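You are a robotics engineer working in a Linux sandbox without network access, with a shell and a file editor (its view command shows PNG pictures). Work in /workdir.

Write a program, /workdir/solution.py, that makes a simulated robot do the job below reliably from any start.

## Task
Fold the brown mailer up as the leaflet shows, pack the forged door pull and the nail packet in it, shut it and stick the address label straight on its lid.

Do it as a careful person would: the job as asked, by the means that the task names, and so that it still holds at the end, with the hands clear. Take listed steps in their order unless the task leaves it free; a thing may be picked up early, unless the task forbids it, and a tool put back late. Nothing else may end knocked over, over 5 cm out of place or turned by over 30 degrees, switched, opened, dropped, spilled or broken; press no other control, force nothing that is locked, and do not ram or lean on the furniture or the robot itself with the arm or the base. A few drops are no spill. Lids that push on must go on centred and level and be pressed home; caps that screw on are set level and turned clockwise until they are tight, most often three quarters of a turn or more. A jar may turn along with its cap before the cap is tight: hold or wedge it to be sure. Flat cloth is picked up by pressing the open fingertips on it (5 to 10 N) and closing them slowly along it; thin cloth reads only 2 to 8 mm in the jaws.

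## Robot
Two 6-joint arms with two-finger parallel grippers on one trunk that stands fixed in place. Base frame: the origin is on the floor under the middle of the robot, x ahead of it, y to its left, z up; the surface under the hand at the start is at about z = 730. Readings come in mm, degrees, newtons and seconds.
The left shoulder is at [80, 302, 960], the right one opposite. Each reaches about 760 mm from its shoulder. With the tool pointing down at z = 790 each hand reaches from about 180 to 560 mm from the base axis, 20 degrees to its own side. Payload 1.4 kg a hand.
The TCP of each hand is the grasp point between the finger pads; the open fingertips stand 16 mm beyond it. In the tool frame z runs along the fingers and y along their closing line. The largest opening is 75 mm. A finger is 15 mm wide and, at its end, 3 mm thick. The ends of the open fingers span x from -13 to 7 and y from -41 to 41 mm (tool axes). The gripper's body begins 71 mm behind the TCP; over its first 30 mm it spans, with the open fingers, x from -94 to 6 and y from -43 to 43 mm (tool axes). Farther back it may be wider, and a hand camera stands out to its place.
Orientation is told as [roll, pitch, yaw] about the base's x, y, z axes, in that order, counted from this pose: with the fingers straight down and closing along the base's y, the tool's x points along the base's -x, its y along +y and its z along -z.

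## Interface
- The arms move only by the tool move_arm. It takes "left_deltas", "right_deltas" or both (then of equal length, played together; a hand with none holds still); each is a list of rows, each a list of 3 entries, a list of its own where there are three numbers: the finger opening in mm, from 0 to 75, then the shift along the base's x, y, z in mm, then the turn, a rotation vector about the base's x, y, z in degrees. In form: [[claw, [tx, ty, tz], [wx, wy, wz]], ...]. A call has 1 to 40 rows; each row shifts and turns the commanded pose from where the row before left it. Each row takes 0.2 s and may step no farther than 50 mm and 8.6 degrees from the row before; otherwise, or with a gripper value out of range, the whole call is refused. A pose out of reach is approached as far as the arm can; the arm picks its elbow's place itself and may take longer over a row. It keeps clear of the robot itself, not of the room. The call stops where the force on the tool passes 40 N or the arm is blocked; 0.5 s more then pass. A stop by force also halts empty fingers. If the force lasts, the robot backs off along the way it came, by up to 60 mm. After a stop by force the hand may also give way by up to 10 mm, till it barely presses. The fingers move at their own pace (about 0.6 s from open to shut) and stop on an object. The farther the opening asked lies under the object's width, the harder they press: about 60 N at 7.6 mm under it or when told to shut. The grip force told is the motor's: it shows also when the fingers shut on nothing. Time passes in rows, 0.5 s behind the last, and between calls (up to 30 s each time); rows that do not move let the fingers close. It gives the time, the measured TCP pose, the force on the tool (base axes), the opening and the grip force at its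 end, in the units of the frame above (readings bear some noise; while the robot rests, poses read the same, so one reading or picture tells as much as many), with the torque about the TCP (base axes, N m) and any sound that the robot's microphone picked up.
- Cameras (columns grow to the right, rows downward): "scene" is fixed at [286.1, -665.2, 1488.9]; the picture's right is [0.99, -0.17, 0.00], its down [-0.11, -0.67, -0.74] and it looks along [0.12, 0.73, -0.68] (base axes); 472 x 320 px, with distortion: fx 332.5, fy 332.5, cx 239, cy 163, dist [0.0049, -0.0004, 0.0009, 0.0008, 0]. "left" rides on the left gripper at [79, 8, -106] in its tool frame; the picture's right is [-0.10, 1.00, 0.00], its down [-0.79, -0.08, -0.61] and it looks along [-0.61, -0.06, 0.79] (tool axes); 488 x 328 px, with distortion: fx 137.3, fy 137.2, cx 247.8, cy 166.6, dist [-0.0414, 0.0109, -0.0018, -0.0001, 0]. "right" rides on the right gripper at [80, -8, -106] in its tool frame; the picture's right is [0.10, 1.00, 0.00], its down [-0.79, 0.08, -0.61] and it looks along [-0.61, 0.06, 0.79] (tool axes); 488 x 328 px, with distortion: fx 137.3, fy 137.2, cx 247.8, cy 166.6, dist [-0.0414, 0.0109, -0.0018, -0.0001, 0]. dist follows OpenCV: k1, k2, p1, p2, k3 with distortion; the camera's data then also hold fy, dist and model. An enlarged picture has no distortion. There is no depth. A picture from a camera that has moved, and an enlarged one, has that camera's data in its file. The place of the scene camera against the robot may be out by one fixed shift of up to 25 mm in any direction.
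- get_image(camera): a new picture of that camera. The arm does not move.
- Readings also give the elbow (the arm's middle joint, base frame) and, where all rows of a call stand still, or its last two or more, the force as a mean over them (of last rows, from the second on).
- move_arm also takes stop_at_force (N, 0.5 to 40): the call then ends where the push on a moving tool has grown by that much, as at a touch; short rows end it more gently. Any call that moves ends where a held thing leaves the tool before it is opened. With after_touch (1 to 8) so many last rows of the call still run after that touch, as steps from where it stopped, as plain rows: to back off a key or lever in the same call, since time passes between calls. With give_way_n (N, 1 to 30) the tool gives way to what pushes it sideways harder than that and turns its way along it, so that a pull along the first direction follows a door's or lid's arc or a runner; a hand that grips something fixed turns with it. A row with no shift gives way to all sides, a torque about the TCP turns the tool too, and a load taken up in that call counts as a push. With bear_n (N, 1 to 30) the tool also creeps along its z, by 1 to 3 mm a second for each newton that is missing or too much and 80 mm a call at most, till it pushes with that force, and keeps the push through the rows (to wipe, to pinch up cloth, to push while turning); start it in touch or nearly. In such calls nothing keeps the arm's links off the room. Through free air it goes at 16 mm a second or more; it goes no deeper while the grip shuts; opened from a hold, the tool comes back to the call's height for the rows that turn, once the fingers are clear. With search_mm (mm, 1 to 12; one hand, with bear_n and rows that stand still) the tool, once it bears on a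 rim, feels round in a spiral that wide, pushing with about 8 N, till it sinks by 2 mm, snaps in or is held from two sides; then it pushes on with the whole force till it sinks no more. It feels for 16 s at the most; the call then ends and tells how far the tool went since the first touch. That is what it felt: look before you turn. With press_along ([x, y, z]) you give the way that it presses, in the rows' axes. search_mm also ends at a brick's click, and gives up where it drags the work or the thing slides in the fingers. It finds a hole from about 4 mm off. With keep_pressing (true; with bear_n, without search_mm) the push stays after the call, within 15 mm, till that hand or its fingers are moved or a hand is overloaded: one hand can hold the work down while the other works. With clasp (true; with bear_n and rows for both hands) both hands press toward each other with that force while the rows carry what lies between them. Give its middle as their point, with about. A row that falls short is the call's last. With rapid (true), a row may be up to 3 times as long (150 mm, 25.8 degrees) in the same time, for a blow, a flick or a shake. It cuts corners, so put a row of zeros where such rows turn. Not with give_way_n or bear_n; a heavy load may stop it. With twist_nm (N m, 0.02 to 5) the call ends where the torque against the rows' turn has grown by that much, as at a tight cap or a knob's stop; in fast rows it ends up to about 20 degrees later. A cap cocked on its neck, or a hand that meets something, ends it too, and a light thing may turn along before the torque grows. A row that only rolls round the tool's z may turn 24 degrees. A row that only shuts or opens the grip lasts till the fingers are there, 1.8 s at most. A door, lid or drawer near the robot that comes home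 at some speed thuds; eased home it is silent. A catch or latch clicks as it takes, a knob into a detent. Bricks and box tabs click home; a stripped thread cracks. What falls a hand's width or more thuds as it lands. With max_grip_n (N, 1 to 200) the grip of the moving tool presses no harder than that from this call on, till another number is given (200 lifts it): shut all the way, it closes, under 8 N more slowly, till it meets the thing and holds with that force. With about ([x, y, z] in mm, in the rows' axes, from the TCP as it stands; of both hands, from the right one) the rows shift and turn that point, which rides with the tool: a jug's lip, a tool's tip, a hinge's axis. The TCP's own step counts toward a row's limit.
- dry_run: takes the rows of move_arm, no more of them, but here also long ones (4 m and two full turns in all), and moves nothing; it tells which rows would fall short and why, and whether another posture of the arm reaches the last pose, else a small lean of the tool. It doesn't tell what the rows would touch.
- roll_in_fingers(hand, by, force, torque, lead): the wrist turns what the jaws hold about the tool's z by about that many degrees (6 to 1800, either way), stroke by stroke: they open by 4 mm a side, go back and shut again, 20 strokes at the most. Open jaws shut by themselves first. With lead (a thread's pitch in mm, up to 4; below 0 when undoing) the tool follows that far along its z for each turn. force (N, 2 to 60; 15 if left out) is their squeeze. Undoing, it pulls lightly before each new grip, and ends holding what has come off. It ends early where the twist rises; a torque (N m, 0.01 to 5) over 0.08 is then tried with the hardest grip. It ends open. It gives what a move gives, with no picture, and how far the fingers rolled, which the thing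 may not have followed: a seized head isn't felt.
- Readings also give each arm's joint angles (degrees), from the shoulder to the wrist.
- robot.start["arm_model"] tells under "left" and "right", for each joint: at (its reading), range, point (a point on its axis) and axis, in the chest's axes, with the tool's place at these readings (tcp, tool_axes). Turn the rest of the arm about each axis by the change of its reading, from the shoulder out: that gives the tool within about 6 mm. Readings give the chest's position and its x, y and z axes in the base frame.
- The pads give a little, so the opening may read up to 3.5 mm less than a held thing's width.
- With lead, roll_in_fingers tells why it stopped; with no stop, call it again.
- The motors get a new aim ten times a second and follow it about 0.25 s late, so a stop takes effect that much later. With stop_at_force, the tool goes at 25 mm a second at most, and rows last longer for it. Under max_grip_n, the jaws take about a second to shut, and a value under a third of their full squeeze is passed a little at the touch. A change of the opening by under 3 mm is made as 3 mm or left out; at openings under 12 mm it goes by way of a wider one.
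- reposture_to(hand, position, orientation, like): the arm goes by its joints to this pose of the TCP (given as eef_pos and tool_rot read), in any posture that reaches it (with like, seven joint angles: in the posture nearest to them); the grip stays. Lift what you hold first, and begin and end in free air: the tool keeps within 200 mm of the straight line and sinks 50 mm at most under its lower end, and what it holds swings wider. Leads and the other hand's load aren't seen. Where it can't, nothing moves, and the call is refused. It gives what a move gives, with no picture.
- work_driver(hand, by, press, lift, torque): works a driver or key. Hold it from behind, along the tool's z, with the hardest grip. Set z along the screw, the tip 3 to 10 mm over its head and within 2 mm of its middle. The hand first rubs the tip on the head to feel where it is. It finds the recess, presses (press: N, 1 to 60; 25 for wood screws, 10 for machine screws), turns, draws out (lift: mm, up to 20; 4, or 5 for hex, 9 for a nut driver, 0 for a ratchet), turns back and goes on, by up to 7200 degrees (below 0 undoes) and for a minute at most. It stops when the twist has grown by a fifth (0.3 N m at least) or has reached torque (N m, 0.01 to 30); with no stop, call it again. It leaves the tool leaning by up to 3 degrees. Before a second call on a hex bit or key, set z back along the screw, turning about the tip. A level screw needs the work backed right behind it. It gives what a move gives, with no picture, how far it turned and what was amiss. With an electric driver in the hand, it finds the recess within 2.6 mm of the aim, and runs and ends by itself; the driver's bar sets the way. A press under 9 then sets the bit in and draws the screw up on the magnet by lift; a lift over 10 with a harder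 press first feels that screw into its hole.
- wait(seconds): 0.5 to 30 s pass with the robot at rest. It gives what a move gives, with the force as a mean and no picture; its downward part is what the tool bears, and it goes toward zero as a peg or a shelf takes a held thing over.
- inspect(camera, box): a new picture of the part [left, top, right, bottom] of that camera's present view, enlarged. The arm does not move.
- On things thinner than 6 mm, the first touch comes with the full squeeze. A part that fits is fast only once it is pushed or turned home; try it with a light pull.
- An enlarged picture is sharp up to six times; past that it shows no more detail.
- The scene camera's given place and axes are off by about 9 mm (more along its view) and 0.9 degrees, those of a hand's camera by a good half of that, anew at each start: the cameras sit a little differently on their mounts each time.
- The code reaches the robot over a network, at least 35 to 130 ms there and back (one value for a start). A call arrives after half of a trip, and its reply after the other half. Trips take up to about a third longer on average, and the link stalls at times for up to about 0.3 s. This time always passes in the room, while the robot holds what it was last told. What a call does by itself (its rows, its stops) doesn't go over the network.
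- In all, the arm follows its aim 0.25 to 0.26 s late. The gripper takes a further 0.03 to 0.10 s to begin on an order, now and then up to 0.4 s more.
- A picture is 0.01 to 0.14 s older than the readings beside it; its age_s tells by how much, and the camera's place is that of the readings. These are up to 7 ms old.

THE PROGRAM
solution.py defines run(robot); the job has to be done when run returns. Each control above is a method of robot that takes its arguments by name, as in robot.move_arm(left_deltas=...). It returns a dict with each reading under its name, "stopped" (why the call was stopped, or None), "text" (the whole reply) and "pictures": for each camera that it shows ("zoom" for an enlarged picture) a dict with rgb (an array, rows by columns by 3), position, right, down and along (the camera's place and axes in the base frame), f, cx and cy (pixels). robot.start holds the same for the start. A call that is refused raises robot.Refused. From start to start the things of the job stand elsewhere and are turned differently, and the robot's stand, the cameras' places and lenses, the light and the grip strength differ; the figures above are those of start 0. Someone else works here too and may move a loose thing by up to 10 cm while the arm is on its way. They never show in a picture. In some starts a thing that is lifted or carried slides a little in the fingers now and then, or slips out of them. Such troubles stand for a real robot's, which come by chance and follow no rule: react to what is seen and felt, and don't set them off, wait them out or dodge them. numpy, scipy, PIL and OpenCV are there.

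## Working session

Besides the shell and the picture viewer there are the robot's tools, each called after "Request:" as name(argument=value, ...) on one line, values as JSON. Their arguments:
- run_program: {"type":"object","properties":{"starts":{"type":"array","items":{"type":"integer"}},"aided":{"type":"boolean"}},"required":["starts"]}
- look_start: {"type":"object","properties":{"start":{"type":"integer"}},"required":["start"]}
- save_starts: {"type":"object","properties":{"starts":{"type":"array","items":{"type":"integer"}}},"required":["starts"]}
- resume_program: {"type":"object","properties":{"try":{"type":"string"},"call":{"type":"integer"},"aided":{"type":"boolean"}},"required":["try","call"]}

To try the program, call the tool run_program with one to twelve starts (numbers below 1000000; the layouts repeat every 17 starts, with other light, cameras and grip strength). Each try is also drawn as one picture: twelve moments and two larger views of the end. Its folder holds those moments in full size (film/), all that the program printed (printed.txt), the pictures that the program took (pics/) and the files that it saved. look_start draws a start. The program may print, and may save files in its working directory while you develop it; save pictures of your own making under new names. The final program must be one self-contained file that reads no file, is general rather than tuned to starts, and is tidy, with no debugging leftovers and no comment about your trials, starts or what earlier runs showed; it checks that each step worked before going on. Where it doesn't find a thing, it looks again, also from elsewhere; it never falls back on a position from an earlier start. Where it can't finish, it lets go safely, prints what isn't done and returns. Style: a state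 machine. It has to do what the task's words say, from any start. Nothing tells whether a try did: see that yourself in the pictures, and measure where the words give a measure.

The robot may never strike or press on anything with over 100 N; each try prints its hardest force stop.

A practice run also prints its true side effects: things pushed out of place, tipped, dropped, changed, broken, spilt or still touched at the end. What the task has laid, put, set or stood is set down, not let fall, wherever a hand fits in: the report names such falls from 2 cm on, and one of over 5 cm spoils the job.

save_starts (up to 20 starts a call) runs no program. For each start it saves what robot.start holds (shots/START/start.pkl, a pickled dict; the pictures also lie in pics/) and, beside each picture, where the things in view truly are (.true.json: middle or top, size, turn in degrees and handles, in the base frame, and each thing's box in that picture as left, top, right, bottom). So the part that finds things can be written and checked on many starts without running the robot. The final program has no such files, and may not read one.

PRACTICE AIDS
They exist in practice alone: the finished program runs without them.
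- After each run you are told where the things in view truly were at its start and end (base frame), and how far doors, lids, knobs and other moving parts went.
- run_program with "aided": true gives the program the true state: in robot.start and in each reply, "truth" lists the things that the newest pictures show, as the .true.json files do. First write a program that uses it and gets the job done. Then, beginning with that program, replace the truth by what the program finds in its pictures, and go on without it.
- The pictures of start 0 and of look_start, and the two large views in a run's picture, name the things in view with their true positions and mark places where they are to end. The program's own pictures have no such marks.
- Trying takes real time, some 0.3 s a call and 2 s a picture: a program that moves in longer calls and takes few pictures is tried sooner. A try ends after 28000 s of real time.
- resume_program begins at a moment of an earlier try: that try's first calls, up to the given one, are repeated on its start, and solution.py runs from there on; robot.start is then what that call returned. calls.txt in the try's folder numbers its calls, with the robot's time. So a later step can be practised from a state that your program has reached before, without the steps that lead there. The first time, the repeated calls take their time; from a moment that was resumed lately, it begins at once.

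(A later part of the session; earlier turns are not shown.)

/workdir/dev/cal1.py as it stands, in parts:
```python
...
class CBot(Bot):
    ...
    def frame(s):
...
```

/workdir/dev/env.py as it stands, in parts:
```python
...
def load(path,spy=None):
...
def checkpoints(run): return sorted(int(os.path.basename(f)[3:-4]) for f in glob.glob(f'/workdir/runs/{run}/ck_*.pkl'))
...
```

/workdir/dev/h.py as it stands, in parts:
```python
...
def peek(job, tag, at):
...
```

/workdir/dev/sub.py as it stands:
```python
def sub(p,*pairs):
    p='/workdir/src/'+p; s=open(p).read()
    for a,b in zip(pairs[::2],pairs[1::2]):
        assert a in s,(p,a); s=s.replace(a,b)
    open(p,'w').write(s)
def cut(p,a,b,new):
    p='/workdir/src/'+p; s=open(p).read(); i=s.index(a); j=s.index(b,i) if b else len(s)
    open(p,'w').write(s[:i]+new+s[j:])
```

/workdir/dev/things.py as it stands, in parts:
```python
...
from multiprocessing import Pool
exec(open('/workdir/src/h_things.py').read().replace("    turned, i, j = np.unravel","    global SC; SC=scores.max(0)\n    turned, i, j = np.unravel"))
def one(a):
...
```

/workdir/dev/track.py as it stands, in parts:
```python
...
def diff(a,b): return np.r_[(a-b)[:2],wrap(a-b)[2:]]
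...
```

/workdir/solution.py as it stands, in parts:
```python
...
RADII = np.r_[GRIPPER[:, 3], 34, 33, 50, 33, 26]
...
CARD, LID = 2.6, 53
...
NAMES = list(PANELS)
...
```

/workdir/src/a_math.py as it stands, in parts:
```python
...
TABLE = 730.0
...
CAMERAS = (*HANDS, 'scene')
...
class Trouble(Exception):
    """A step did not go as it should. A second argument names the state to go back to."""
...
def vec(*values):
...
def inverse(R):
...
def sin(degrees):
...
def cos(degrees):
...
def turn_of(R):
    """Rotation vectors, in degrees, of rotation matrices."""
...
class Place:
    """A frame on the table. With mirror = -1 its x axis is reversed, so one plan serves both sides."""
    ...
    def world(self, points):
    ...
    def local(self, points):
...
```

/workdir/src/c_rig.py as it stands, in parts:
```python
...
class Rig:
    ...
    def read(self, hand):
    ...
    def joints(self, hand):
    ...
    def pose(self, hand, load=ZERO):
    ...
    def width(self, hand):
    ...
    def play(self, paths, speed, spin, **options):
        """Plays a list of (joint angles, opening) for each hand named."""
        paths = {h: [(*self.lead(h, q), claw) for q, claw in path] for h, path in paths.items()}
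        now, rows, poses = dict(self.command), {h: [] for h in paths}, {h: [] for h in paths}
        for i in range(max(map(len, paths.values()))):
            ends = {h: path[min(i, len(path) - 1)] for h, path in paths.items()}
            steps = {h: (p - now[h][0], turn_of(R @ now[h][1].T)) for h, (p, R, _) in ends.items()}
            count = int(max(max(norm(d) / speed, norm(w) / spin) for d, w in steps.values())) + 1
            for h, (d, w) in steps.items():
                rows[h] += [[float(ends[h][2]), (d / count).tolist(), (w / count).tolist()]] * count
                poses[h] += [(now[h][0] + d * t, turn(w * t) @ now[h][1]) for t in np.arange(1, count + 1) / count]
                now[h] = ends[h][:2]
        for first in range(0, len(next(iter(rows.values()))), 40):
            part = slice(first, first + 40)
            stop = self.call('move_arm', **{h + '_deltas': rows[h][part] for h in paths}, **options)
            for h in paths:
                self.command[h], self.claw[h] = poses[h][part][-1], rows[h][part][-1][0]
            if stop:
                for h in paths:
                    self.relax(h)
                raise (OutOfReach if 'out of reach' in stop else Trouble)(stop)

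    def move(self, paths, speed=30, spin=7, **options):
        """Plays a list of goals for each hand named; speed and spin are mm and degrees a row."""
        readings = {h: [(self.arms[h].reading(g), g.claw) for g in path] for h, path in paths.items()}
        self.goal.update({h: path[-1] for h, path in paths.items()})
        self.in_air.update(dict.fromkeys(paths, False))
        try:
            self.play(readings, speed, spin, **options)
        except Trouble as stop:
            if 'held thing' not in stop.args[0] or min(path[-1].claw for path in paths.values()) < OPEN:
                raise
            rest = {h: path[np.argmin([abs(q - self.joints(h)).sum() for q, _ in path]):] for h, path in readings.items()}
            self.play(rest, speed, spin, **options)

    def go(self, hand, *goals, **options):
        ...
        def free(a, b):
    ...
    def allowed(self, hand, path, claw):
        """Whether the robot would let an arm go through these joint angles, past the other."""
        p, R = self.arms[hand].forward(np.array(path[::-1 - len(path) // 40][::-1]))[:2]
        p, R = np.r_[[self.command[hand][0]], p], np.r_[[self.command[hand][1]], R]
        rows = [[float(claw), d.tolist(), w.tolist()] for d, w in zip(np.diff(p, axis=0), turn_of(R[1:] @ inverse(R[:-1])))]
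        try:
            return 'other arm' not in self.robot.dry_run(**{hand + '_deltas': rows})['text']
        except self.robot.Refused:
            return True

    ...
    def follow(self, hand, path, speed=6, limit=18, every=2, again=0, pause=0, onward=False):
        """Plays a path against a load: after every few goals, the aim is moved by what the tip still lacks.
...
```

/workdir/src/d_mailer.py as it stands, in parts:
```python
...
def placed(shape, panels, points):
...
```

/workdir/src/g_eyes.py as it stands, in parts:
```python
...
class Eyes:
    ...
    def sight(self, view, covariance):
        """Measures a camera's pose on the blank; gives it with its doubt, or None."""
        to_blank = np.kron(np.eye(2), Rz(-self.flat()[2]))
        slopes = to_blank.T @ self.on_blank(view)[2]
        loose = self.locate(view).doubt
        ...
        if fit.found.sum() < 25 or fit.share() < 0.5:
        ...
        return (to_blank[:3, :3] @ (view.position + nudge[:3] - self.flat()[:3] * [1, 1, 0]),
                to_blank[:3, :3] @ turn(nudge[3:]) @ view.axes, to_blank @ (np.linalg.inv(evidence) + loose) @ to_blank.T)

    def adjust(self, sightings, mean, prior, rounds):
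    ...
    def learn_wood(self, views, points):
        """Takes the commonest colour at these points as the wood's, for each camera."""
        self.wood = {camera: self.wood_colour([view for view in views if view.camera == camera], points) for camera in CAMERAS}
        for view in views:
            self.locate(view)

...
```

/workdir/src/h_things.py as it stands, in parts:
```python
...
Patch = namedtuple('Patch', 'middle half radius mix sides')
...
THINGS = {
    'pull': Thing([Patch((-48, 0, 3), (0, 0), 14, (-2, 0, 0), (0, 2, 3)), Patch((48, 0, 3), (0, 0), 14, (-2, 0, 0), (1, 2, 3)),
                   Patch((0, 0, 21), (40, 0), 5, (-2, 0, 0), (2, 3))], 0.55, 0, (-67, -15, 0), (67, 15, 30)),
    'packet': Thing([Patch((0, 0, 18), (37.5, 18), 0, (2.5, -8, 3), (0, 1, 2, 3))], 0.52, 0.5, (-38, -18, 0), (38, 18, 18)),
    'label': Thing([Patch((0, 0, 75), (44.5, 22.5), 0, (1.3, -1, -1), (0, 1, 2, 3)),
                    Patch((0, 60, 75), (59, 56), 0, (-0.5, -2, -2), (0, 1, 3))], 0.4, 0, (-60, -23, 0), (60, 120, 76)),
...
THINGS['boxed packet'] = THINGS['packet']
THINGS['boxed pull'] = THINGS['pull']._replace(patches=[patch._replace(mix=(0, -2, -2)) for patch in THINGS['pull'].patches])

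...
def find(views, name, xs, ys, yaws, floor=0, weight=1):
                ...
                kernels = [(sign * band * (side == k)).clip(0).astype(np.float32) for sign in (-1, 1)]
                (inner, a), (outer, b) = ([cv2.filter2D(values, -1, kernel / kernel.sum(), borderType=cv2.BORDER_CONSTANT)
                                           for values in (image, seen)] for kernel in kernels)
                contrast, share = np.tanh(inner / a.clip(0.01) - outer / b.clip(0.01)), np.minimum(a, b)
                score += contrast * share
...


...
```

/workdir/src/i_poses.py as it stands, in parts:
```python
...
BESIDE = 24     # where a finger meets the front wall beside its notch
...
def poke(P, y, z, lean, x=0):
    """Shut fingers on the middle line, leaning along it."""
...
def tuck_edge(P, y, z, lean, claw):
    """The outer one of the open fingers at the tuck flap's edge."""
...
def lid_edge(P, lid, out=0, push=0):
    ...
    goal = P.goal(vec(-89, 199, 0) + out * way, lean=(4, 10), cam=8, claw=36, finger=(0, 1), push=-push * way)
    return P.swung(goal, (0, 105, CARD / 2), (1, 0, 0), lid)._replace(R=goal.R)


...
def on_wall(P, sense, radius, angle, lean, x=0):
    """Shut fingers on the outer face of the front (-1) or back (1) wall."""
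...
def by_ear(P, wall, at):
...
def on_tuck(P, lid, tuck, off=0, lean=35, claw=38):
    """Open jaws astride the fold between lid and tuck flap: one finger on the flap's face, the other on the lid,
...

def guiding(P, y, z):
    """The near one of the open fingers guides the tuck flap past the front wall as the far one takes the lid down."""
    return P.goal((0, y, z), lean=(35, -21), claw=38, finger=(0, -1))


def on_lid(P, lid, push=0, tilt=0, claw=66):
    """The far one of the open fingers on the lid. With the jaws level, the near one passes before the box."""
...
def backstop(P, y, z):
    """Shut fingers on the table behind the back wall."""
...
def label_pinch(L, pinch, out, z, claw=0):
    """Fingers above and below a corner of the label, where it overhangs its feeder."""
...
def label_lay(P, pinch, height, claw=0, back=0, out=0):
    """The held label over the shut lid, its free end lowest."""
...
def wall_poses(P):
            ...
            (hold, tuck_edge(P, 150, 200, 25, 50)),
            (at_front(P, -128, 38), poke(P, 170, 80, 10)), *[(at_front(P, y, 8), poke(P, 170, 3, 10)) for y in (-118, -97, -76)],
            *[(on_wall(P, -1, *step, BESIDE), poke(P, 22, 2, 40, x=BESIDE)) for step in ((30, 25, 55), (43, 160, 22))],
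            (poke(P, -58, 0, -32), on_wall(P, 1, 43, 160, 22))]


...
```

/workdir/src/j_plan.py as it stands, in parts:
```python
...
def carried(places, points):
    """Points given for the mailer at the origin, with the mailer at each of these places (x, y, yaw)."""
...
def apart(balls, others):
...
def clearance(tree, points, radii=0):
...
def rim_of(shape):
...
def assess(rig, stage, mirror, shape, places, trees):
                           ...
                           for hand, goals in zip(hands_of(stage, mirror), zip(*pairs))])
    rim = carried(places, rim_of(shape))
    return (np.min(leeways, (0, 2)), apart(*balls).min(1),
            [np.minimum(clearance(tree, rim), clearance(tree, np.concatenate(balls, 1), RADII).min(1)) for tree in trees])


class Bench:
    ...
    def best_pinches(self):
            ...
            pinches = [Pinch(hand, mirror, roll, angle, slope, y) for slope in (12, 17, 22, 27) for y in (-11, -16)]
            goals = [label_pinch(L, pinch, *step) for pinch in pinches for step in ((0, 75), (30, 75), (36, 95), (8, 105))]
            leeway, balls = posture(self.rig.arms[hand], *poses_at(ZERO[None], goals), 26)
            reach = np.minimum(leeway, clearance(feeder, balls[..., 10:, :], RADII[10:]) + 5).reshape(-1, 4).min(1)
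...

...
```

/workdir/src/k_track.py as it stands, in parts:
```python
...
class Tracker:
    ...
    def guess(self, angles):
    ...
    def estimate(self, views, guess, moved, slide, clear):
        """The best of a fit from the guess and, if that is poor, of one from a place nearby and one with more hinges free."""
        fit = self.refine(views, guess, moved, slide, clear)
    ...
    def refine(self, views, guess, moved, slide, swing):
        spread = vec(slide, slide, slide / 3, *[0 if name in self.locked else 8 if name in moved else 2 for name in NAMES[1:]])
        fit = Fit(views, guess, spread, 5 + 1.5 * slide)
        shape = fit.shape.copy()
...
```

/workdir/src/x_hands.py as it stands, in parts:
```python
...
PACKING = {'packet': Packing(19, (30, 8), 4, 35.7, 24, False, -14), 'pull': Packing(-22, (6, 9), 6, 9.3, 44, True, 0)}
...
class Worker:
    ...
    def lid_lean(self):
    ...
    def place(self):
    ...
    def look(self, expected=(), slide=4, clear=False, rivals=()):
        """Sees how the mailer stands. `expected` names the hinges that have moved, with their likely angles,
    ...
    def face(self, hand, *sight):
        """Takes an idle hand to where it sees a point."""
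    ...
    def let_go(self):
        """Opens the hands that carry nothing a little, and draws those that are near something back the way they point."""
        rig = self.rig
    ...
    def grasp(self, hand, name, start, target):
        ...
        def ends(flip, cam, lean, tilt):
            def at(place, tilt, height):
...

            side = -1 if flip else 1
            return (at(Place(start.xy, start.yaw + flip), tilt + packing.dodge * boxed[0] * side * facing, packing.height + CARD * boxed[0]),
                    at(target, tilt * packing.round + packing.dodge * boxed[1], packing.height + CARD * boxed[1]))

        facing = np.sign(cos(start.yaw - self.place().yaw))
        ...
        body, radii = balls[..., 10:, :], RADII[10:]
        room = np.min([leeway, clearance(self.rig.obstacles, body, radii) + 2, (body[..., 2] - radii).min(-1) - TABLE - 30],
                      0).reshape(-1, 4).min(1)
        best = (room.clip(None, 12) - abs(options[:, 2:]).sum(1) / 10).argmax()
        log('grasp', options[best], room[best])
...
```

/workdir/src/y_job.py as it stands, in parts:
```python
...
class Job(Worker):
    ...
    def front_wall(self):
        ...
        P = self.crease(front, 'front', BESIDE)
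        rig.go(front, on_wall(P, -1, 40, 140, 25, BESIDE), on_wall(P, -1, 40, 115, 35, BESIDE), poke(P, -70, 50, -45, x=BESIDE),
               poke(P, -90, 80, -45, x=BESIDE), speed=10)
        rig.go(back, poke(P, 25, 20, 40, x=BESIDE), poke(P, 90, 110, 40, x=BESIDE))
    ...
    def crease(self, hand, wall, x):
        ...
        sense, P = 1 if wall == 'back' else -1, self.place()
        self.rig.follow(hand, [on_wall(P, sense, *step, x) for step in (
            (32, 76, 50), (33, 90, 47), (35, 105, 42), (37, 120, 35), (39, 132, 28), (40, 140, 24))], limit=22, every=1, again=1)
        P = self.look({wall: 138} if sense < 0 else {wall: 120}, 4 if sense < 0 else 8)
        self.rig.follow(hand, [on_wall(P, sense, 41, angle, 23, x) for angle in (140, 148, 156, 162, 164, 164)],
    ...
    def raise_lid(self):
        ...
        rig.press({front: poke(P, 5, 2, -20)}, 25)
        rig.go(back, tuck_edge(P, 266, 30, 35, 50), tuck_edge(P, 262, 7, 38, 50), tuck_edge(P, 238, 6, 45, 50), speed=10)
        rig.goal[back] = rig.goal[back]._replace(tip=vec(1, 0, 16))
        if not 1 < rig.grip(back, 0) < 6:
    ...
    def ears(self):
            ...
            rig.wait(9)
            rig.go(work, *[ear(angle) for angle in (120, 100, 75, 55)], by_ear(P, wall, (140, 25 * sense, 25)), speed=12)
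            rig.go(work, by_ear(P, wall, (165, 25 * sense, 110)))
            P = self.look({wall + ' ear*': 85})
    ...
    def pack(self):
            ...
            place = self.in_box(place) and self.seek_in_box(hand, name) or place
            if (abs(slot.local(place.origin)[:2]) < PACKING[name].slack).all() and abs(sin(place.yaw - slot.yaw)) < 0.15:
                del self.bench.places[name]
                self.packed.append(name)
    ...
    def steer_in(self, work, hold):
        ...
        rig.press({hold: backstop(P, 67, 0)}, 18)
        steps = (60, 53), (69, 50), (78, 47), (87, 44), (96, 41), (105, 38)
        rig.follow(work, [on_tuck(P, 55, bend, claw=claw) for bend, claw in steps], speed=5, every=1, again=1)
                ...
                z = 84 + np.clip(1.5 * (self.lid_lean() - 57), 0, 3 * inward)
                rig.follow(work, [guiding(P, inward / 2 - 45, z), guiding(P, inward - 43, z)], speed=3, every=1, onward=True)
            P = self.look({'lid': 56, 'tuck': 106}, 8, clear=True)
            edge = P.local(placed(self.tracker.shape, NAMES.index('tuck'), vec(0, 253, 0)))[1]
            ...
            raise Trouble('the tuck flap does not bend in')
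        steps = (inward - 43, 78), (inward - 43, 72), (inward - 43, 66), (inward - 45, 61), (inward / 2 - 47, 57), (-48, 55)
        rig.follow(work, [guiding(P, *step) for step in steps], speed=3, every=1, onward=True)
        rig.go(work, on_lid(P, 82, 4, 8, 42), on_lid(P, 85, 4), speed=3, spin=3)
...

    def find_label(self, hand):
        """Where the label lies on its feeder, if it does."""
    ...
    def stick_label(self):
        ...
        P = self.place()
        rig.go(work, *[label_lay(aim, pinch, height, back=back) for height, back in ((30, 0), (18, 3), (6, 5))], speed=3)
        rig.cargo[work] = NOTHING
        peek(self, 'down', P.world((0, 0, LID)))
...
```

```bash
cd /workdir && export OMP_NUM_THREADS=1; python3 - <<'E'
exec(open('/workdir/dev/sub.py').read())
sub('c_rig.py','''            rest = {h: path[np.argmin([abs(q - self.joints(h)).sum() for q, _ in path]):] for h, path in readings.items()}
''','''            rest = {h: path[np.argmin([abs(q - self.joints(h)).sum() for q, _ in path]):]
                    for h, path in readings.items()}
''','''        rows = [[float(claw), d.tolist(), w.tolist()] for d, w in zip(np.diff(p, axis=0), turn_of(R[1:] @ inverse(R[:-1])))]
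''','''        steps = zip(np.diff(p, axis=0), turn_of(R[1:] @ inverse(R[:-1])))
        rows = [[float(claw), d.tolist(), w.tolist()] for d, w in steps]
''')
sub('g_eyes.py','''view.axes, to_blank @ (np.linalg.inv(evidence) + loose) @ to_blank.T)''','''view.axes,
                to_blank @ (np.linalg.inv(evidence) + loose) @ to_blank.T)''',
'''view.camera == camera], points) for camera in CAMERAS}''','''view.camera == camera], points)
                     for camera in CAMERAS}''')
sub('h_things.py','''(0, 2, 3)), Patch((48, 0, 3)''','''(0, 2, 3)),
                   Patch((48, 0, 3)''','''(0, 1, 2, 3))], 0.52, 0.5, (-38''','''(0, 1, 2, 3))],
                    0.52, 0.5, (-38''','''_replace(patches=[patch._replace(mix=(0, -2, -2)) for patch in THINGS['pull'].patches])''','''_replace(
    patches=[patch._replace(mix=(0, -2, -2)) for patch in THINGS['pull'].patches])''',
'''                (inner, a), (outer, b) = ([cv2.filter2D(values, -1, kernel / kernel.sum(), borderType=cv2.BORDER_CONSTANT)
                                           for values in (image, seen)] for kernel in kernels)''','''                (inner, a), (outer, b) = (
                    [cv2.filter2D(values, -1, kernel / kernel.sum(), borderType=cv2.BORDER_CONSTANT)
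                     for values in (image, seen)] for kernel in kernels)''')
sub('i_poses.py','''poke(P, 170, 80, 10)), *[(at_front''','''poke(P, 170, 80, 10)),
            *[(at_front''')
sub('j_plan.py','''    rim = carried(places, rim_of(shape))
    return (np.min(leeways, (0, 2)), apart(*balls).min(1),
            [np.minimum(clearance(tree, rim), clearance(tree, np.concatenate(balls, 1), RADII).min(1)) for tree in trees])''','''    rim, hands = carried(places, rim_of(shape)), np.concatenate(balls, 1)
    return (np.min(leeways, (0, 2)), apart(*balls).min(1),
            [np.minimum(clearance(tree, rim), clearance(tree, hands, RADII).min(1)) for tree in trees])''',
'''            goals = [label_pinch(L, pinch, *step) for pinch in pinches for step in''','''            goals = [label_pinch(L, pinch, *step) for pinch in pinches
                     for step in''')
sub('k_track.py','''"""The best of a fit from the guess and, if that is poor, of one from a place nearby and one with more hinges free."""''','''"""A fit from the guess. If that is poor, it is tried from a place nearby and with more hinges free."""''',
'''        spread = vec(slide, slide, slide / 3, *[0 if name in self.locked else 8 if name in moved else 2 for name in NAMES[1:]])
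''','''        hinges = [0 if name in self.locked else 8 if name in moved else 2 for name in NAMES[1:]]
        spread = vec(slide, slide, slide / 3, *hinges)
''')
sub('x_hands.py','''"""Opens the hands that carry nothing a little, and draws those that are near something back the way they point."""''','''"""Opens the hands that carry nothing a little, and draws back those that are near something."""''',
'''            side = -1 if flip else 1
            return (at(Place(start.xy, start.yaw + flip), tilt + packing.dodge * boxed[0] * side * facing, packing.height + CARD * boxed[0]),
                    at(target, tilt * packing.round + packing.dodge * boxed[1], packing.height + CARD * boxed[1]))
''','''            dodges, heights = packing.dodge * vec(*boxed), packing.height + CARD * vec(*boxed)
            return (at(Place(start.xy, start.yaw + flip), tilt + dodges[0] * facing * cos(flip), heights[0]),
                    at(target, tilt * packing.round + dodges[1], heights[1]))
''','''        room = np.min([leeway, clearance(self.rig.obstacles, body, radii) + 2, (body[..., 2] - radii).min(-1) - TABLE - 30],
                      0).reshape(-1, 4).min(1)
''','''        room = np.min([leeway, clearance(self.rig.obstacles, body, radii) + 2,
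                       (body[..., 2] - radii).min(-1) - TABLE - 30], 0).reshape(-1, 4).min(1)
''')
sub('y_job.py','''on_wall(P, -1, 40, 115, 35, BESIDE), poke(P, -70, 50, -45, x=BESIDE),
               poke(P, -90''','''on_wall(P, -1, 40, 115, 35, BESIDE),
               poke(P, -70, 50, -45, x=BESIDE), poke(P, -90''',
'''        self.rig.follow(hand, [on_wall(P, sense, *step, x) for step in (
            (32, 76, 50), (33, 90, 47), (35, 105, 42), (37, 120, 35), (39, 132, 28), (40, 140, 24))], limit=22, every=1, again=1)
''','''        steps = (32, 76, 50), (33, 90, 47), (35, 105, 42), (37, 120, 35), (39, 132, 28), (40, 140, 24)
        self.rig.follow(hand, [on_wall(P, sense, *step, x) for step in steps], limit=22, every=1, again=1)
''','''        rig.go(back, tuck_edge(P, 266, 30, 35, 50), tuck_edge(P, 262, 7, 38, 50), tuck_edge(P, 238, 6, 45, 50), speed=10)
''','''        rig.go(back, *[tuck_edge(P, *step, 50) for step in ((266, 30, 35), (262, 7, 38), (238, 6, 45))], speed=10)
''','''(120, 100, 75, 55)], by_ear(P, wall, (140, 25 * sense, 25)), speed=12)''','''(120, 100, 75, 55)],
                   by_ear(P, wall, (140, 25 * sense, 25)), speed=12)''',
'''            if (abs(slot.local(place.origin)[:2]) < PACKING[name].slack).all() and abs(sin(place.yaw - slot.yaw)) < 0.15:
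''','''            in_slot = (abs(slot.local(place.origin)[:2]) < PACKING[name].slack).all()
            if in_slot and abs(sin(place.yaw - slot.yaw)) < 0.15:
''','''                rig.follow(work, [guiding(P, inward / 2 - 45, z), guiding(P, inward - 43, z)], speed=3, every=1, onward=True)
''','''                rig.follow(work, [guiding(P, y, z) for y in (inward / 2 - 45, inward - 43)],
                           speed=3, every=1, onward=True)
''','''        steps = (inward - 43, 78), (inward - 43, 72), (inward - 43, 66), (inward - 45, 61), (inward / 2 - 47, 57), (-48, 55)
''','''        steps = *[(inward - 43, z) for z in (78, 72, 66)], (inward - 45, 61), (inward / 2 - 47, 57), (-48, 55)
''','''        rig.go(work, *[label_lay(aim, pinch, height, back=back) for height, back in ((30, 0), (18, 3), (6, 5))], speed=3)
''','''        rig.go(work, *[label_lay(aim, pinch, z, back=back) for z, back in ((30, 0), (18, 3), (6, 5))], speed=3)
''')
E
./final | tail -3; awk 'length>120' solution.py | wc -l; sed -n 1,30p solution.py; grep -n -E "^\s*#|#  ?[a-z]" solution.py | grep -v -- "-----" | wc -l; grep -n -i -E "start [0-9]|trial|run [0-9]|earlier run|truth|debug" solution.py; grep -n "^def sin\|^def cos" -A1 src/a_math.py
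```

```text
unused methods []
long lines []
2426 solution.py
0
from collections import Counter, namedtuple
from contextlib import suppress
from copy import copy
from itertools import product

import cv2
import numpy as np
from scipy import ndimage
from scipy.spatial import cKDTree
from scipy.spatial.transform import Rotation

TABLE = 730.0
HANDS = ('left', 'right')
CAMERAS = (*HANDS, 'scene')
OTHER = {'left': 'right', 'right': 'left'}
SIDE = {'left': 1, 'right': -1}
UP = np.array([0.0, 0.0, 1.0])
DOWN = np.diag([-1.0, 1.0, -1.0])
ZERO = np.zeros(3)
NOTHING = np.zeros((0, 3))


class Trouble(Exception):
    """A step did not go as it should. A second argument names the state to go back to."""


class NoWay(Trouble):
    """A hand's way is not free."""


34
1604:            trials = shape + np.outer(angles - angles[0], np.eye(len(AT))[AT[name]])
1606:            shape = trials[(vec(*[support(views, fit.nudges, trial) for trial in trials]) - surprise).argmax()]
59:def sin(degrees):
60-    return np.sin(np.radians(degrees))
--
63:def cos(degrees):
64-    return np.cos(np.radians(degrees))
```

```bash
cd /workdir && export OMP_NUM_THREADS=1; sed -i 's/\btrials\b/swings/g; s/\btrial\b/swung/g' src/k_track.py; grep -n "swings" src/k_track.py; cat b; grep -n "def load" -A14 dev/harness.py dev/env.py 2>/dev/null | head -50
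```

```text
83:            swings = shape + np.outer(angles - angles[0], np.eye(len(AT))[AT[name]])
85:            shape = swings[(vec(*[support(views, fit.nudges, swung) for swung in swings]) - surprise).argmax()]
#!/bin/bash
# ./b [RUN CALL] ; env STOP=state, TRUTH=0/1 (act on the true mailer shape), JOB=files of the job (default src/[x-z]*.py)
cd /workdir; cat src/[a-w]*.py > solution.py; J0=$(wc -l < solution.py); cat ${JOB:-src/[xy]*.py} >> solution.py; J1=$(wc -l < solution.py); cat dev/h.py >> solution.py
if [ -n "$1" ]; then echo "RESUME=('$1',$2)" >> solution.py; else echo "RESUME=None" >> solution.py; fi
echo "RES='$RES'; GOTO='$GOTO'; STOP='$STOP'; TRUTH=${TRUTH:-0}; SNAP=(${SNAP}); TRIES=${TRIES:-99}; JOB0=$J0; JOB1=$((J1+1))" >> solution.py; python3 dev/lint.py solution.py; python3 -c "import ast;ast.parse(open('solution.py').read())"
dev/env.py:37:def load(path,spy=None):
dev/env.py-38-    with open(path,'rb') as f: u=Unpk(f); u.spy=spy; return u.load()
dev/env.py-39-def checkpoints(run): return sorted(int(os.path.basename(f)[3:-4]) for f in glob.glob(f'/workdir/runs/{run}/ck_*.pkl'))
dev/env.py-40-def run_survey(run):
dev/env.py-41-    """rig, eyes, views, truth of a whole run's survey"""
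dev/env.py-42-    n=checkpoints(run)[1]; ck=load(f'/workdir/runs/{run}/ck_{n}.pkl'); job=ck['job']; L=[l for l in pickle.load(open(f'/workdir/runs/{run}/log.pkl','rb')) if l['n']<=n]
dev/env.py-43-    T=L[-1]['all']; t=T['brown mailer']; A=Place(t['centre'],t['yaw']); B=Place(job.eyes.flat()[:2],job.eyes.flat()[2])
dev/env.py-44-    return job.rig,job.eyes,views_of(L,job.rig,job.eyes),{k:Place(B.world(A.local(T[k]['centre']))[:2],T[k]['yaw']+B.yaw-A.yaw) for k in('forged door pull','nail packet','address label')}
```

```bash
cd /workdir && export OMP_NUM_THREADS=1; grep -n "RESUME" -A6 dev/h.py | head -30
```

```text
73:        global RESUME
74-        if RES:
75-            pos = lambda s: np.r_[s['left_eef_pos'], s['right_eef_pos']]
76:            RESUME = min([(r.split(':')[0], int(r.split(':')[1])) for r in RES.split()], key=lambda r: norm(pos(load(f'/workdir/runs/{r[0]}/ck_{r[1]}.pkl', spy)['job'].rig.state) - pos(robot.start)) + abs(load(f'/workdir/runs/{r[0]}/ck_{r[1]}.pkl', spy)['job'].rig.state['t'] - robot.start['t']) / 20); print('resumes', RESUME)
77:        if RESUME:
78:            ck = load(f'/workdir/runs/{RESUME[0]}/ck_{RESUME[1]}.pkl', spy); job, state = ck['job'], ck['state']
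79-            spy.n, spy.truth, spy.start = ck['n'], ck['truth'], ck['start']; spy.tag = state; spy.truth0 = ck['truth']['brown mailer']; spy.last = job.rig.state
80-            if not hasattr(job.eyes, 'lenses'): job.eyes.lenses = {}; [job.eyes.take(c) for c in (*HANDS, 'scene')]
81-            if not hasattr(job.tracker, 'locked') and job.tracker: job.tracker.locked = set()
82-            if not hasattr(job.rig, "in_air"): job.rig.in_air = dict.fromkeys(HANDS, False)
83-            if job.bench: job.bench.pinches = job.bench.best_pinches()
84-            if not hasattr(job.eyes, 'cameras'): job.eyes.cameras = CAMERAS
--
86:            for f in os.listdir(f'/workdir/runs/{RESUME[0]}'):
87:                if f.startswith('ck_') and int(f[3:-4]) <= spy.n: open(f, 'wb').write(open(f'/workdir/runs/{RESUME[0]}/{f}', 'rb').read())
88-        else:
89-            job = Job(spy); state = job.FIRST
90-        RIG.append(job.rig); JOBS.append(job)
91-        while state and state not in (STOP, 'done', 'give_up') and job.attempt < TRIES:
92-            save(job, state); spy.tag = state; state = job.step(state)
93-        save(job, state)
```

```bash
cd /workdir && export OMP_NUM_THREADS=1; sed -i "83a\\            if job.bench: job.bench.__dict__.setdefault('shunned', [])" dev/h.py; STOP=take_label TRIES=3 TRUTH=0 ./b 097_start31 783 | tail -1
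```

```text
undefined T0 in run
```

Request:
resume_program(try="097_start31", call=783, aided=true)

```text
start 31: the program ran to its end; ended at 1736 s after 85 calls; force stops 0; side effects: none; picture: runs/100_start31/film.png
truly, at the start (base frame, mm): brown mailer middle [369.0, 156.0, 731.0], turned 27.0 degrees; forged door pull middle [553.0, 464.0, 744.0], turned -70.0 degrees; brown mailer inside top [367.0, 160.0, 733.0], turned 27.0 degrees; nail packet middle [312.0, 448.0, 739.0], turned -19.0 degrees; address label middle [395.0, -119.0, 805.0], turned -87.0 degrees; brown mailer left front ear middle [307.0, 37.0, 731.0], turned to -0.0 degrees (shut 90.0, open 0.0); brown mailer left wall top middle [241.0, 91.0, 731.0], turned to -0.0 degrees (shut 90.0, open 0.0); brown mailer left inner wall middle [216.0, 79.0, 731.0], turned to -0.0 degrees (shut 90.0, open 0.0); brown mailer left outer wall middle [267.0, 105.0, 731.0], turned to -0.0 degrees (shut 90.0, open 0.0); brown mailer front wall middle [405.0, 86.0, 731.0], turned to 0.0 degrees (shut 90.0, open 0.0); label feeder middle [456.0, -115.0, 767.0], turned -87.0 degrees; brown mailer left back ear middle [237.0, 177.0, 731.0], turned to 0.0 degrees (shut 90.0, open 0.0); brown mailer lid middle [297.0, 297.0, 731.0], turned to -0.0 degrees (shut 90.0, open 0.0); brown mailer tuck flap middle [264.0, 363.0, 731.0], turned to -0.0 degrees (shut 90.0, open 0.0); brown mailer left lid wing middle [212.0, 254.0, 731.0], turned to 0.0 degrees (shut 90.0, open 0.0); brown mailer back wall middle [332.0, 227.0, 731.0], turned to -0.0 degrees (shut 90.0, open 0.0)
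truly, at the end (base frame, mm): brown mailer middle [367.0, 72.0, 731.0], turned -91.0 degrees; forged door pull middle [345.0, 75.0, 747.0], turned 90.0 degrees; nail packet middle [382.0, 69.0, 742.0], turned -91.0 degrees; address label middle [395.0, -119.0, 805.0], turned -87.0 degrees; brown mailer back wall middle [420.0, 71.0, 757.0], turned to 91.1 degrees (shut 90.0, open 0.0); brown mailer lid middle [377.0, 72.0, 813.0], turned to 53.2 degrees (shut 90.0, open 0.0); brown mailer tuck flap middle [314.0, 72.0, 836.0], turned to 55.7 degrees (shut 90.0, open 0.0); brown mailer left lid wing middle [367.0, 147.0, 799.0], turned to 97.3 degrees (shut 90.0, open 0.0); brown mailer left wall top middle [368.0, 157.0, 783.0], turned to 81.4 degrees (shut 90.0, open 0.0); brown mailer left outer wall middle [368.0, 160.0, 757.0], turned to 89.5 degrees (shut 90.0, open 0.0); brown mailer right lid wing middle [365.0, -3.0, 799.0], turned to 96.2 degrees (shut 90.0, open 0.0); brown mailer right wall top middle [366.0, -13.0, 783.0], turned to 80.6 degrees (shut 90.0, open 0.0); brown mailer front wall middle [313.0, 73.0, 757.0], turned to 90.4 degrees (shut 90.0, open 0.0); brown mailer right inner wall middle [366.0, -9.0, 759.0], turned to 98.4 degrees (shut 90.0, open 0.0); brown mailer right outer wall middle [366.0, -17.0, 757.0], turned to 89.5 degrees (shut 90.0, open 0.0); label feeder middle [456.0, -115.0, 767.0], turned -87.0 degrees
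truly, parts that move: brown mailer left front ear turns from 90 (shut) to 0 (open) degrees: -0 at the start, -0 to 89.5 on the way, 89.5 at the end; brown mailer left wall top turns from 90 (shut) to 0 (open) degrees: -0 at the start, -0 to 81.4 on the way, 81.4 at the end; brown mailer left inner wall turns from 90 (shut) to 0 (open) degrees: -0 at the start, -0 to 98 on the way, 97.7 at the end; brown mailer left outer wall turns from 90 (shut) to 0 (open) degrees: -0 at the start, -0 to 89.5 on the way, 89.5 at the end; brown mailer front wall turns from 90 (shut) to 0 (open) degrees: 0 at the start, 0 to 91.5 on the way, 90.4 at the end; brown mailer left back ear turns from 90 (shut) to 0 (open) degrees: 0 at the start, 0 to 0 on the way, 0 at the end; brown mailer lid turns from 90 (shut) to 0 (open) degrees: -0 at the start, -5.4 to 86.9 on the way, 53.2 at the end; brown mailer tuck flap turns from 90 (shut) to 0 (open) degrees: -0 at the start, -0 to 95.2 on the way, 55.7 at the end
shut: the tuck flap does not bend in
shut: the tuck flap does not bend in
shut @868 cpu 103 wall 313
```

```bash
cd /workdir && export OMP_NUM_THREADS=1; ./sh 100_start31; python3 dev/tp.py 100_start31 | head -1; ./pv 100_start31 3 1 798 811-812; 
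```

```text
#790 watch (363,70,-92) li53 tu46 ERR [0.5 1.4 0.8] 0.70 ;#798 steer_in (364,71,-92) li57 tu51 ERR [0.7 -0.5 0.7] 0.58 ;#812 steer_in (364,71,-92) li68 tu56 ERR [0.8 0.9 0.4] 0.65 ;bend 0 -80.11773207654717;#817 steer_in (364,71,-92) li66 tu56 ERR [-0.1 2.4 1.5] 0.57 ;bend 3.5 -80.22132182811932;#822 steer_in (364,71,-92) li64 tu56 ERR [0.2 1.7 1.1] 0.63 ;bend 7 -79.02643801559408;TROUBLE shut Trouble('the tuck does not bend in');#832 watch (364,71,-91) li53 tu56 ERR [0. 1.2 0.1] 0.73 ;#838 steer_in (365,73,-92) li56 tu56 ERR [0.4 0.3 0.8] 0.63 ;#854 steer_in (364,73,-91) li71 tu56 ERR [0.8 1.3 -0.2] 0.57 tuck:-7 ;bend 0 -82.32718773533568;#859 steer_in (364,73,-91) li67 tu56 ERR [0. 2.2 0.5] 0.55 tuck:-6 ;bend 3.5 -81.14048673683017;#864 steer_in (364,73,-91) li63 tu56 ERR [-0.3 2.2 0.8] 0.65 ;bend 7 -78.89806171760519;TROUBLE shut Trouble('the tuck does not bend in');
start31 (57,51) tip[-57 105] r21 n5 far4 | (68,56) tip[-28  90] r-13 n-9 far31 | (66,56) tip[-34  95] r-9 n-4 far32 | (64,56) tip[-35 100] r-7 n-1 far33
```

```bash
cd /workdir && export OMP_NUM_THREADS=1; python3 - <<'E'
exec(open('/workdir/dev/sub.py').read())
s=open('/workdir/src/y_job.py').read()
a=s.index("        steps = (60, 53), (69, 50)"); b=s.index("    def find_label(self")
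s=s[:a]+'''        P = self.hook_flap(work, P) if self.attempt else self.push_flap(work, P)
        rig.go(work, on_lid(P, 82, 4, 8, 42), on_lid(P, 85, 4), speed=3, spin=3)
        rig.go(hold, backstop(P, 75, 10), backstop(P, 90, 50), speed=20)

    def flap_edge(self):
        """The y and z of the tuck flap's edge in the box's frame."""
        return self.place().local(placed(self.tracker.shape, NAMES.index('tuck'), vec(0, 253, 0)))[1:]

    def push_flap(self, hand, P):
        """Bends the tuck flap in by its face, and guides it down into the box."""
        rig, steps = self.rig, ((60, 53), (69, 50), (78, 47), (87, 44), (96, 41), (105, 38))
        rig.follow(hand, [on_tuck(P, 55, bend, claw=claw) for bend, claw in steps], speed=5, every=1, again=1)
        for inward in (0, 3.5, 7):
            if inward:
                z = 84 + np.clip(1.5 * (self.lid_lean() - 57), 0, 3 * inward)
                rig.follow(hand, [guiding(P, y, z) for y in (inward / 2 - 45, inward - 43)],
                           speed=3, every=1, onward=True)
            P = self.look({'lid': 56, 'tuck': 106}, 8, clear=True)
            log('bend', inward, self.flap_edge())
            if self.flap_edge()[0] > -52.5:
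                break
        if self.flap_edge()[0] < -56:
            raise Trouble('the tuck flap does not bend in')
        steps = *[(inward - 43, z) for z in (78, 72, 66)], (inward - 45, 61), (inward / 2 - 47, 57), (-48, 55)
        rig.follow(hand, [guiding(P, *step) for step in steps], speed=3, every=1, onward=True)
        return P

    def hook_flap(self, hand, P):
        """The same by the flap's edge, for a lid with too little spring left to bear a push on the flap's face."""
        rig, (y, z) = self.rig, self.flap_edge()
        rig.follow(hand, [guiding(P, y - 9, z + 10, 70, 0), guiding(P, y - 9, z - 10, 70, 14)], speed=5, every=1)
        peek(self, 'hook', P.world((0, -50, 80)))
        steps = (-71, 83), (-65, 77), (-58, 70), (-50, 65), (-43, 62)
        rig.follow(hand, [guiding(P, *step, 66, 15) for step in steps], speed=4, every=1, again=1, onward=True)
        P = self.look({'lid': 56, 'tuck': 106}, 8, clear=True)
        log('bend hook', self.flap_edge())
        if self.flap_edge()[0] < -56:
            raise Trouble('the tuck flap does not bend in')
        steps = (-44, 57, 66), (-44, 56, 59), (-45, 55, 52), (-47, 55, 44)
        rig.follow(hand, [guiding(P, *step, 15) for step in steps], speed=3, every=1, onward=True)
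        return P

'''+s[b:]
open('/workdir/src/y_job.py','w').write(s)
sub('i_poses.py','def guiding(P, y, z):','def guiding(P, y, z, claw=38, tilt=21):','lean=(35, -21), claw=38, finger=(0, -1))','lean=(35, -tilt), claw=claw, finger=(0, -1))')
E
STOP=take_label TRIES=2 TRUTH=0 ./b 097_start31 783 | tail -1
```

```text
undefined T0 in run
```

Request:
resume_program(try="097_start31", call=783, aided=true)

```text
start 31: the program ran to its end; ended at 1635 s after 42 calls; force stops 0; side effects: pc box flap is still touched; picture: runs/101_start31/film.png
truly, at the start (base frame, mm): brown mailer middle [369.0, 156.0, 731.0], turned 27.0 degrees; forged door pull middle [553.0, 464.0, 744.0], turned -70.0 degrees; brown mailer inside top [367.0, 160.0, 733.0], turned 27.0 degrees; nail packet middle [312.0, 448.0, 739.0], turned -19.0 degrees; address label middle [395.0, -119.0, 805.0], turned -87.0 degrees; brown mailer left front ear middle [307.0, 37.0, 731.0], turned to -0.0 degrees (shut 90.0, open 0.0); brown mailer left wall top middle [241.0, 91.0, 731.0], turned to -0.0 degrees (shut 90.0, open 0.0); brown mailer left inner wall middle [216.0, 79.0, 731.0], turned to -0.0 degrees (shut 90.0, open 0.0); brown mailer left outer wall middle [267.0, 105.0, 731.0], turned to -0.0 degrees (shut 90.0, open 0.0); brown mailer front wall middle [405.0, 86.0, 731.0], turned to 0.0 degrees (shut 90.0, open 0.0); label feeder middle [456.0, -115.0, 767.0], turned -87.0 degrees; brown mailer left back ear middle [237.0, 177.0, 731.0], turned to 0.0 degrees (shut 90.0, open 0.0); brown mailer lid middle [297.0, 297.0, 731.0], turned to -0.0 degrees (shut 90.0, open 0.0); brown mailer tuck flap middle [264.0, 363.0, 731.0], turned to -0.0 degrees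 (shut 90.0, open 0.0); brown mailer left lid wing middle [212.0, 254.0, 731.0], turned to 0.0 degrees (shut 90.0, open 0.0); brown mailer back wall middle [332.0, 227.0, 731.0], turned to -0.0 degrees (shut 90.0, open 0.0)
truly, at the end (base frame, mm): brown mailer middle [366.0, 69.0, 731.0], turned -91.0 degrees; forged door pull middle [345.0, 73.0, 747.0], turned 89.0 degrees; nail packet middle [382.0, 66.0, 742.0], turned -92.0 degrees; address label middle [395.0, -119.0, 805.0], turned -87.0 degrees; brown mailer tuck flap middle [331.0, 70.0, 859.0], turned to 59.3 degrees (shut 90.0, open 0.0); brown mailer back wall middle [420.0, 67.0, 757.0], turned to 90.0 degrees (shut 90.0, open 0.0); brown mailer lid middle [386.0, 68.0, 823.0], turned to 40.1 degrees (shut 90.0, open 0.0); brown mailer right lid wing middle [370.0, -6.0, 812.0], turned to 96.3 degrees (shut 90.0, open 0.0); brown mailer left lid wing middle [374.0, 143.0, 812.0], turned to 97.3 degrees (shut 90.0, open 0.0); brown mailer right wall top middle [364.0, -16.0, 783.0], turned to 80.6 degrees (shut 90.0, open 0.0); brown mailer left back ear middle [399.0, 153.0, 756.0], turned to 89.5 degrees (shut 90.0, open 0.0); brown mailer left wall top middle [368.0, 154.0, 783.0], turned to 81.4 degrees (shut 90.0, open 0.0); brown mailer front wall middle [312.0, 70.0, 757.0], turned to 90.5 degrees (shut 90.0, open 0.0); brown mailer left inner wall middle [368.0, 150.0, 759.0], turned to 97.7 degrees (shut 90.0, open 0.0); brown mailer right inner wall middle [364.0, -13.0, 759.0], turned to 98.4 degrees (shut 90.0, open 0.0); brown mailer left outer wall middle [368.0, 157.0, 757.0], turned to 89.5 degrees (shut 90.0, open 0.0)
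truly, parts that move: brown mailer left front ear turns from 90 (shut) to 0 (open) degrees: -0 at the start, -0 to 89.5 on the way, 89.5 at the end; brown mailer left wall top turns from 90 (shut) to 0 (open) degrees: -0 at the start, -0 to 81.4 on the way, 81.4 at the end; brown mailer left inner wall turns from 90 (shut) to 0 (open) degrees: -0 at the start, -0 to 97.9 on the way, 97.7 at the end; brown mailer left outer wall turns from 90 (shut) to 0 (open) degrees: -0 at the start, -0 to 89.5 on the way, 89.5 at the end; brown mailer front wall turns from 90 (shut) to 0 (open) degrees: 0 at the start, 0 to 90.9 on the way, 90.5 at the end; brown mailer left back ear turns from 90 (shut) to 0 (open) degrees: 0 at the start, 0 to 89.5 on the way, 89.5 at the end; brown mailer lid turns from 90 (shut) to 0 (open) degrees: -0 at the start, -0 to 62.4 on the way, 40.1 at the end; brown mailer tuck flap turns from 90 (shut) to 0 (open) degrees: -0 at the start, -0 to 124.3 on the way, 59.3 at the end
shut: stopped in row 2 (right hand): the held thing left the tool; the commanded pose is now the measured one
shut @825 cpu 36 wall 116
```

```bash
cd /workdir && export OMP_NUM_THREADS=1; tail -n 32 runs/101_start31/trace.txt | sed -E 's/ fe\+.*ERR/ ERR/; s/move_arm //; s/lF\[[^]]*\] g[0-9.]+//' | cut -c1-110; ./pv 101_start31 3 1 805-806 813-818
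```

```text
792 1572s approach:180/retire:191  rF[-1 -3 -1] g75.0  
793 1575s steer_in:641/approach:182  rF[-2 -3  0] g38.1  
794 1576s shut:626/steer_in:642  rF[2 2 0] g38.1  
795 1578s shut:626/steer_in:644  rF[5 5 0] g38.1  
#798 steer_in (364,71,-92) fr91 ba91 li58 tu51 ERR [0.1 3.  0.8] 0.58 
800 1594s shut:626/steer_in:646  rF[ 3  4 -1] g38.1  
801 1596s shut:626/steer_in:647  rF[ 2  1 -2] g38.1  
802 1597s shut:626/steer_in:647  rF[ 2  2 -1] g38.1  
803 1598s shut:626/steer_in:647  rF[2 2 0] g38.1  
804 1600s steer_in:648/hook_flap:678  rF[6 4 0] g70.0  
805 1601s steer_in:648/hook_flap:678  rF[ 4  4 -1] g70.0  
#806 hook [395.0, -119.0, 805.0] -87.0 box [187.9  34.6  75. ] 5 tilt 0 [75. 76.]
807 1602s steer_in:648/hook_flap:681  rF[-4 -4  2] g66.0  
808 1603s steer_in:648/hook_flap:681  rF[-9 -6  8] g67.1  
809 1605s steer_in:648/hook_flap:681  rF[-5 -5 10] g66.2  
810 1606s steer_in:648/hook_flap:681  rF[-3 -2 10] g66.0  
811 1607s steer_in:648/hook_flap:681  rF[ 0 -1  3] g66.0  stopped in row 1 (right hand): the held thing left t
812 1609s steer_in:648/hook_flap:681  rF[-6 -4  9] g66.0  
813 1610s steer_in:648/hook_flap:681  rF[-2  3  7] g66.0  
#816 hook_flap (363,72,-92) fr91 ba90 li48 tu102 ERR [ 1.  -1.  -0.6] 0.59 
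bend hook [-47.8  87.5]
817 1622s steer_in:648/hook_flap:687  rF[-2  0  8] g66.0  
818 1624s steer_in:648/hook_flap:687  rF[0 0 2] g58.5  stopped in row 2 (right hand): the held thing left the 
819 1627s steer_in:648/hook_flap:687  rF[1 2 8] g58.7  
820 1628s steer_in:648/hook_flap:687  rF[0 0 3] g52.8  stopped in row 2 (right hand): the held thing left the 
821 1630s steer_in:648/hook_flap:687  rF[-1 -1  0] g52.8  stopped in row 2 (right hand): the held thing left t
TROUBLE shut Trouble('stopped in row 2 (right hand): the held thing left the tool; the commanded pose is now t
822 1630s step:815/let_go:90  rF[-1  2  1] g70.6  
823 1632s step:815/let_go:94  rF[ 3  5 -2] g70.6  
824 1633s step:815/let_go:90  rF[ 1  4 -3] g70.6  
825 1635s step:815/let_go:94  rF[ 1  4 -2] g70.6  
== shut @825 cpu 36
```

View /workdir/v/m.png

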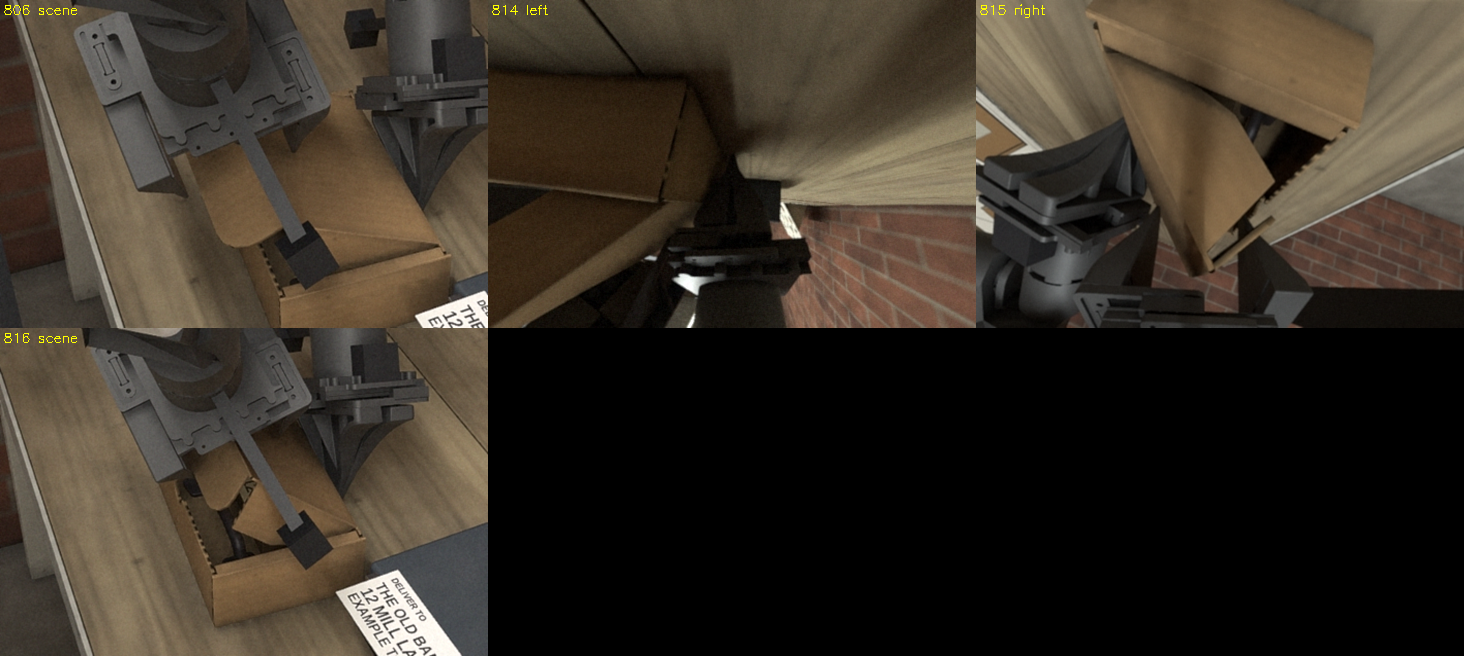

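```bash
cd /workdir && export OMP_NUM_THREADS=1; cat > dev/tq.py <<'E'
"""near/far tips in the box frame: python3 dev/tq.py RUN lo hi hand"""
import sys; ARGS=sys.argv[1:]; sys.argv=sys.argv[:1]
exec(open('/workdir/dev/env.py').read())
run,lo,hi,h=ARGS[0],int(ARGS[1]),int(ARGS[2]),ARGS[3]
M=pickle.load(open(f'/workdir/runs/{run}/moves.pkl','rb')); job=load(f'/workdir/runs/{run}/ck_{checkpoints(run)[-1]}.pkl')['job']; rig=job.rig
k=[k for k in pickle.load(open(f'/workdir/runs/{run}/looks.pkl','rb')) if k['n']<hi][-1]; P=Place(k['true'],k['true'][2])
for m in M:
    if lo<=m['n']<=hi:
        rig.state=m['r']; p,R=rig.pose(h); T=sorted([P.local(p+R@vec(1,s*rig.width(h)/2,16)) for s in (1,-1)],key=lambda t:t[1])
        print(m['n'],T[0][1:].round().astype(int),T[1][1:].round().astype(int),end='; ')
E
python3 dev/tq.py 101_start31 795 822 right
```

```text
795 [-52 105] [-14 102]; 800 [-49 107] [-11 105]; 801 [-49 107] [-11 105]; 802 [-49 107] [-11 105]; 803 [-49 107] [-11 105]; 804 [-85  98] [-15  98]; 805 [-90  79] [-22  94]; 807 [-68  83] [ -4 101]; 808 [-68  79] [-3 96]; 809 [-51  74] [12 93]; 810 [-45  68] [18 87]; 811 [-43  68] [20 88]; 812 [-42  63] [21 83]; 813 [-42  63] [21 83]; 817 [-41  60] [21 81]; 818 [-33  63] [22 84]; 819 [-34  62] [21 81]; 820 [-29  65] [21 84]; 821 [-27  66] [22 85]; 822 [-39  60] [27 85]; 
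```

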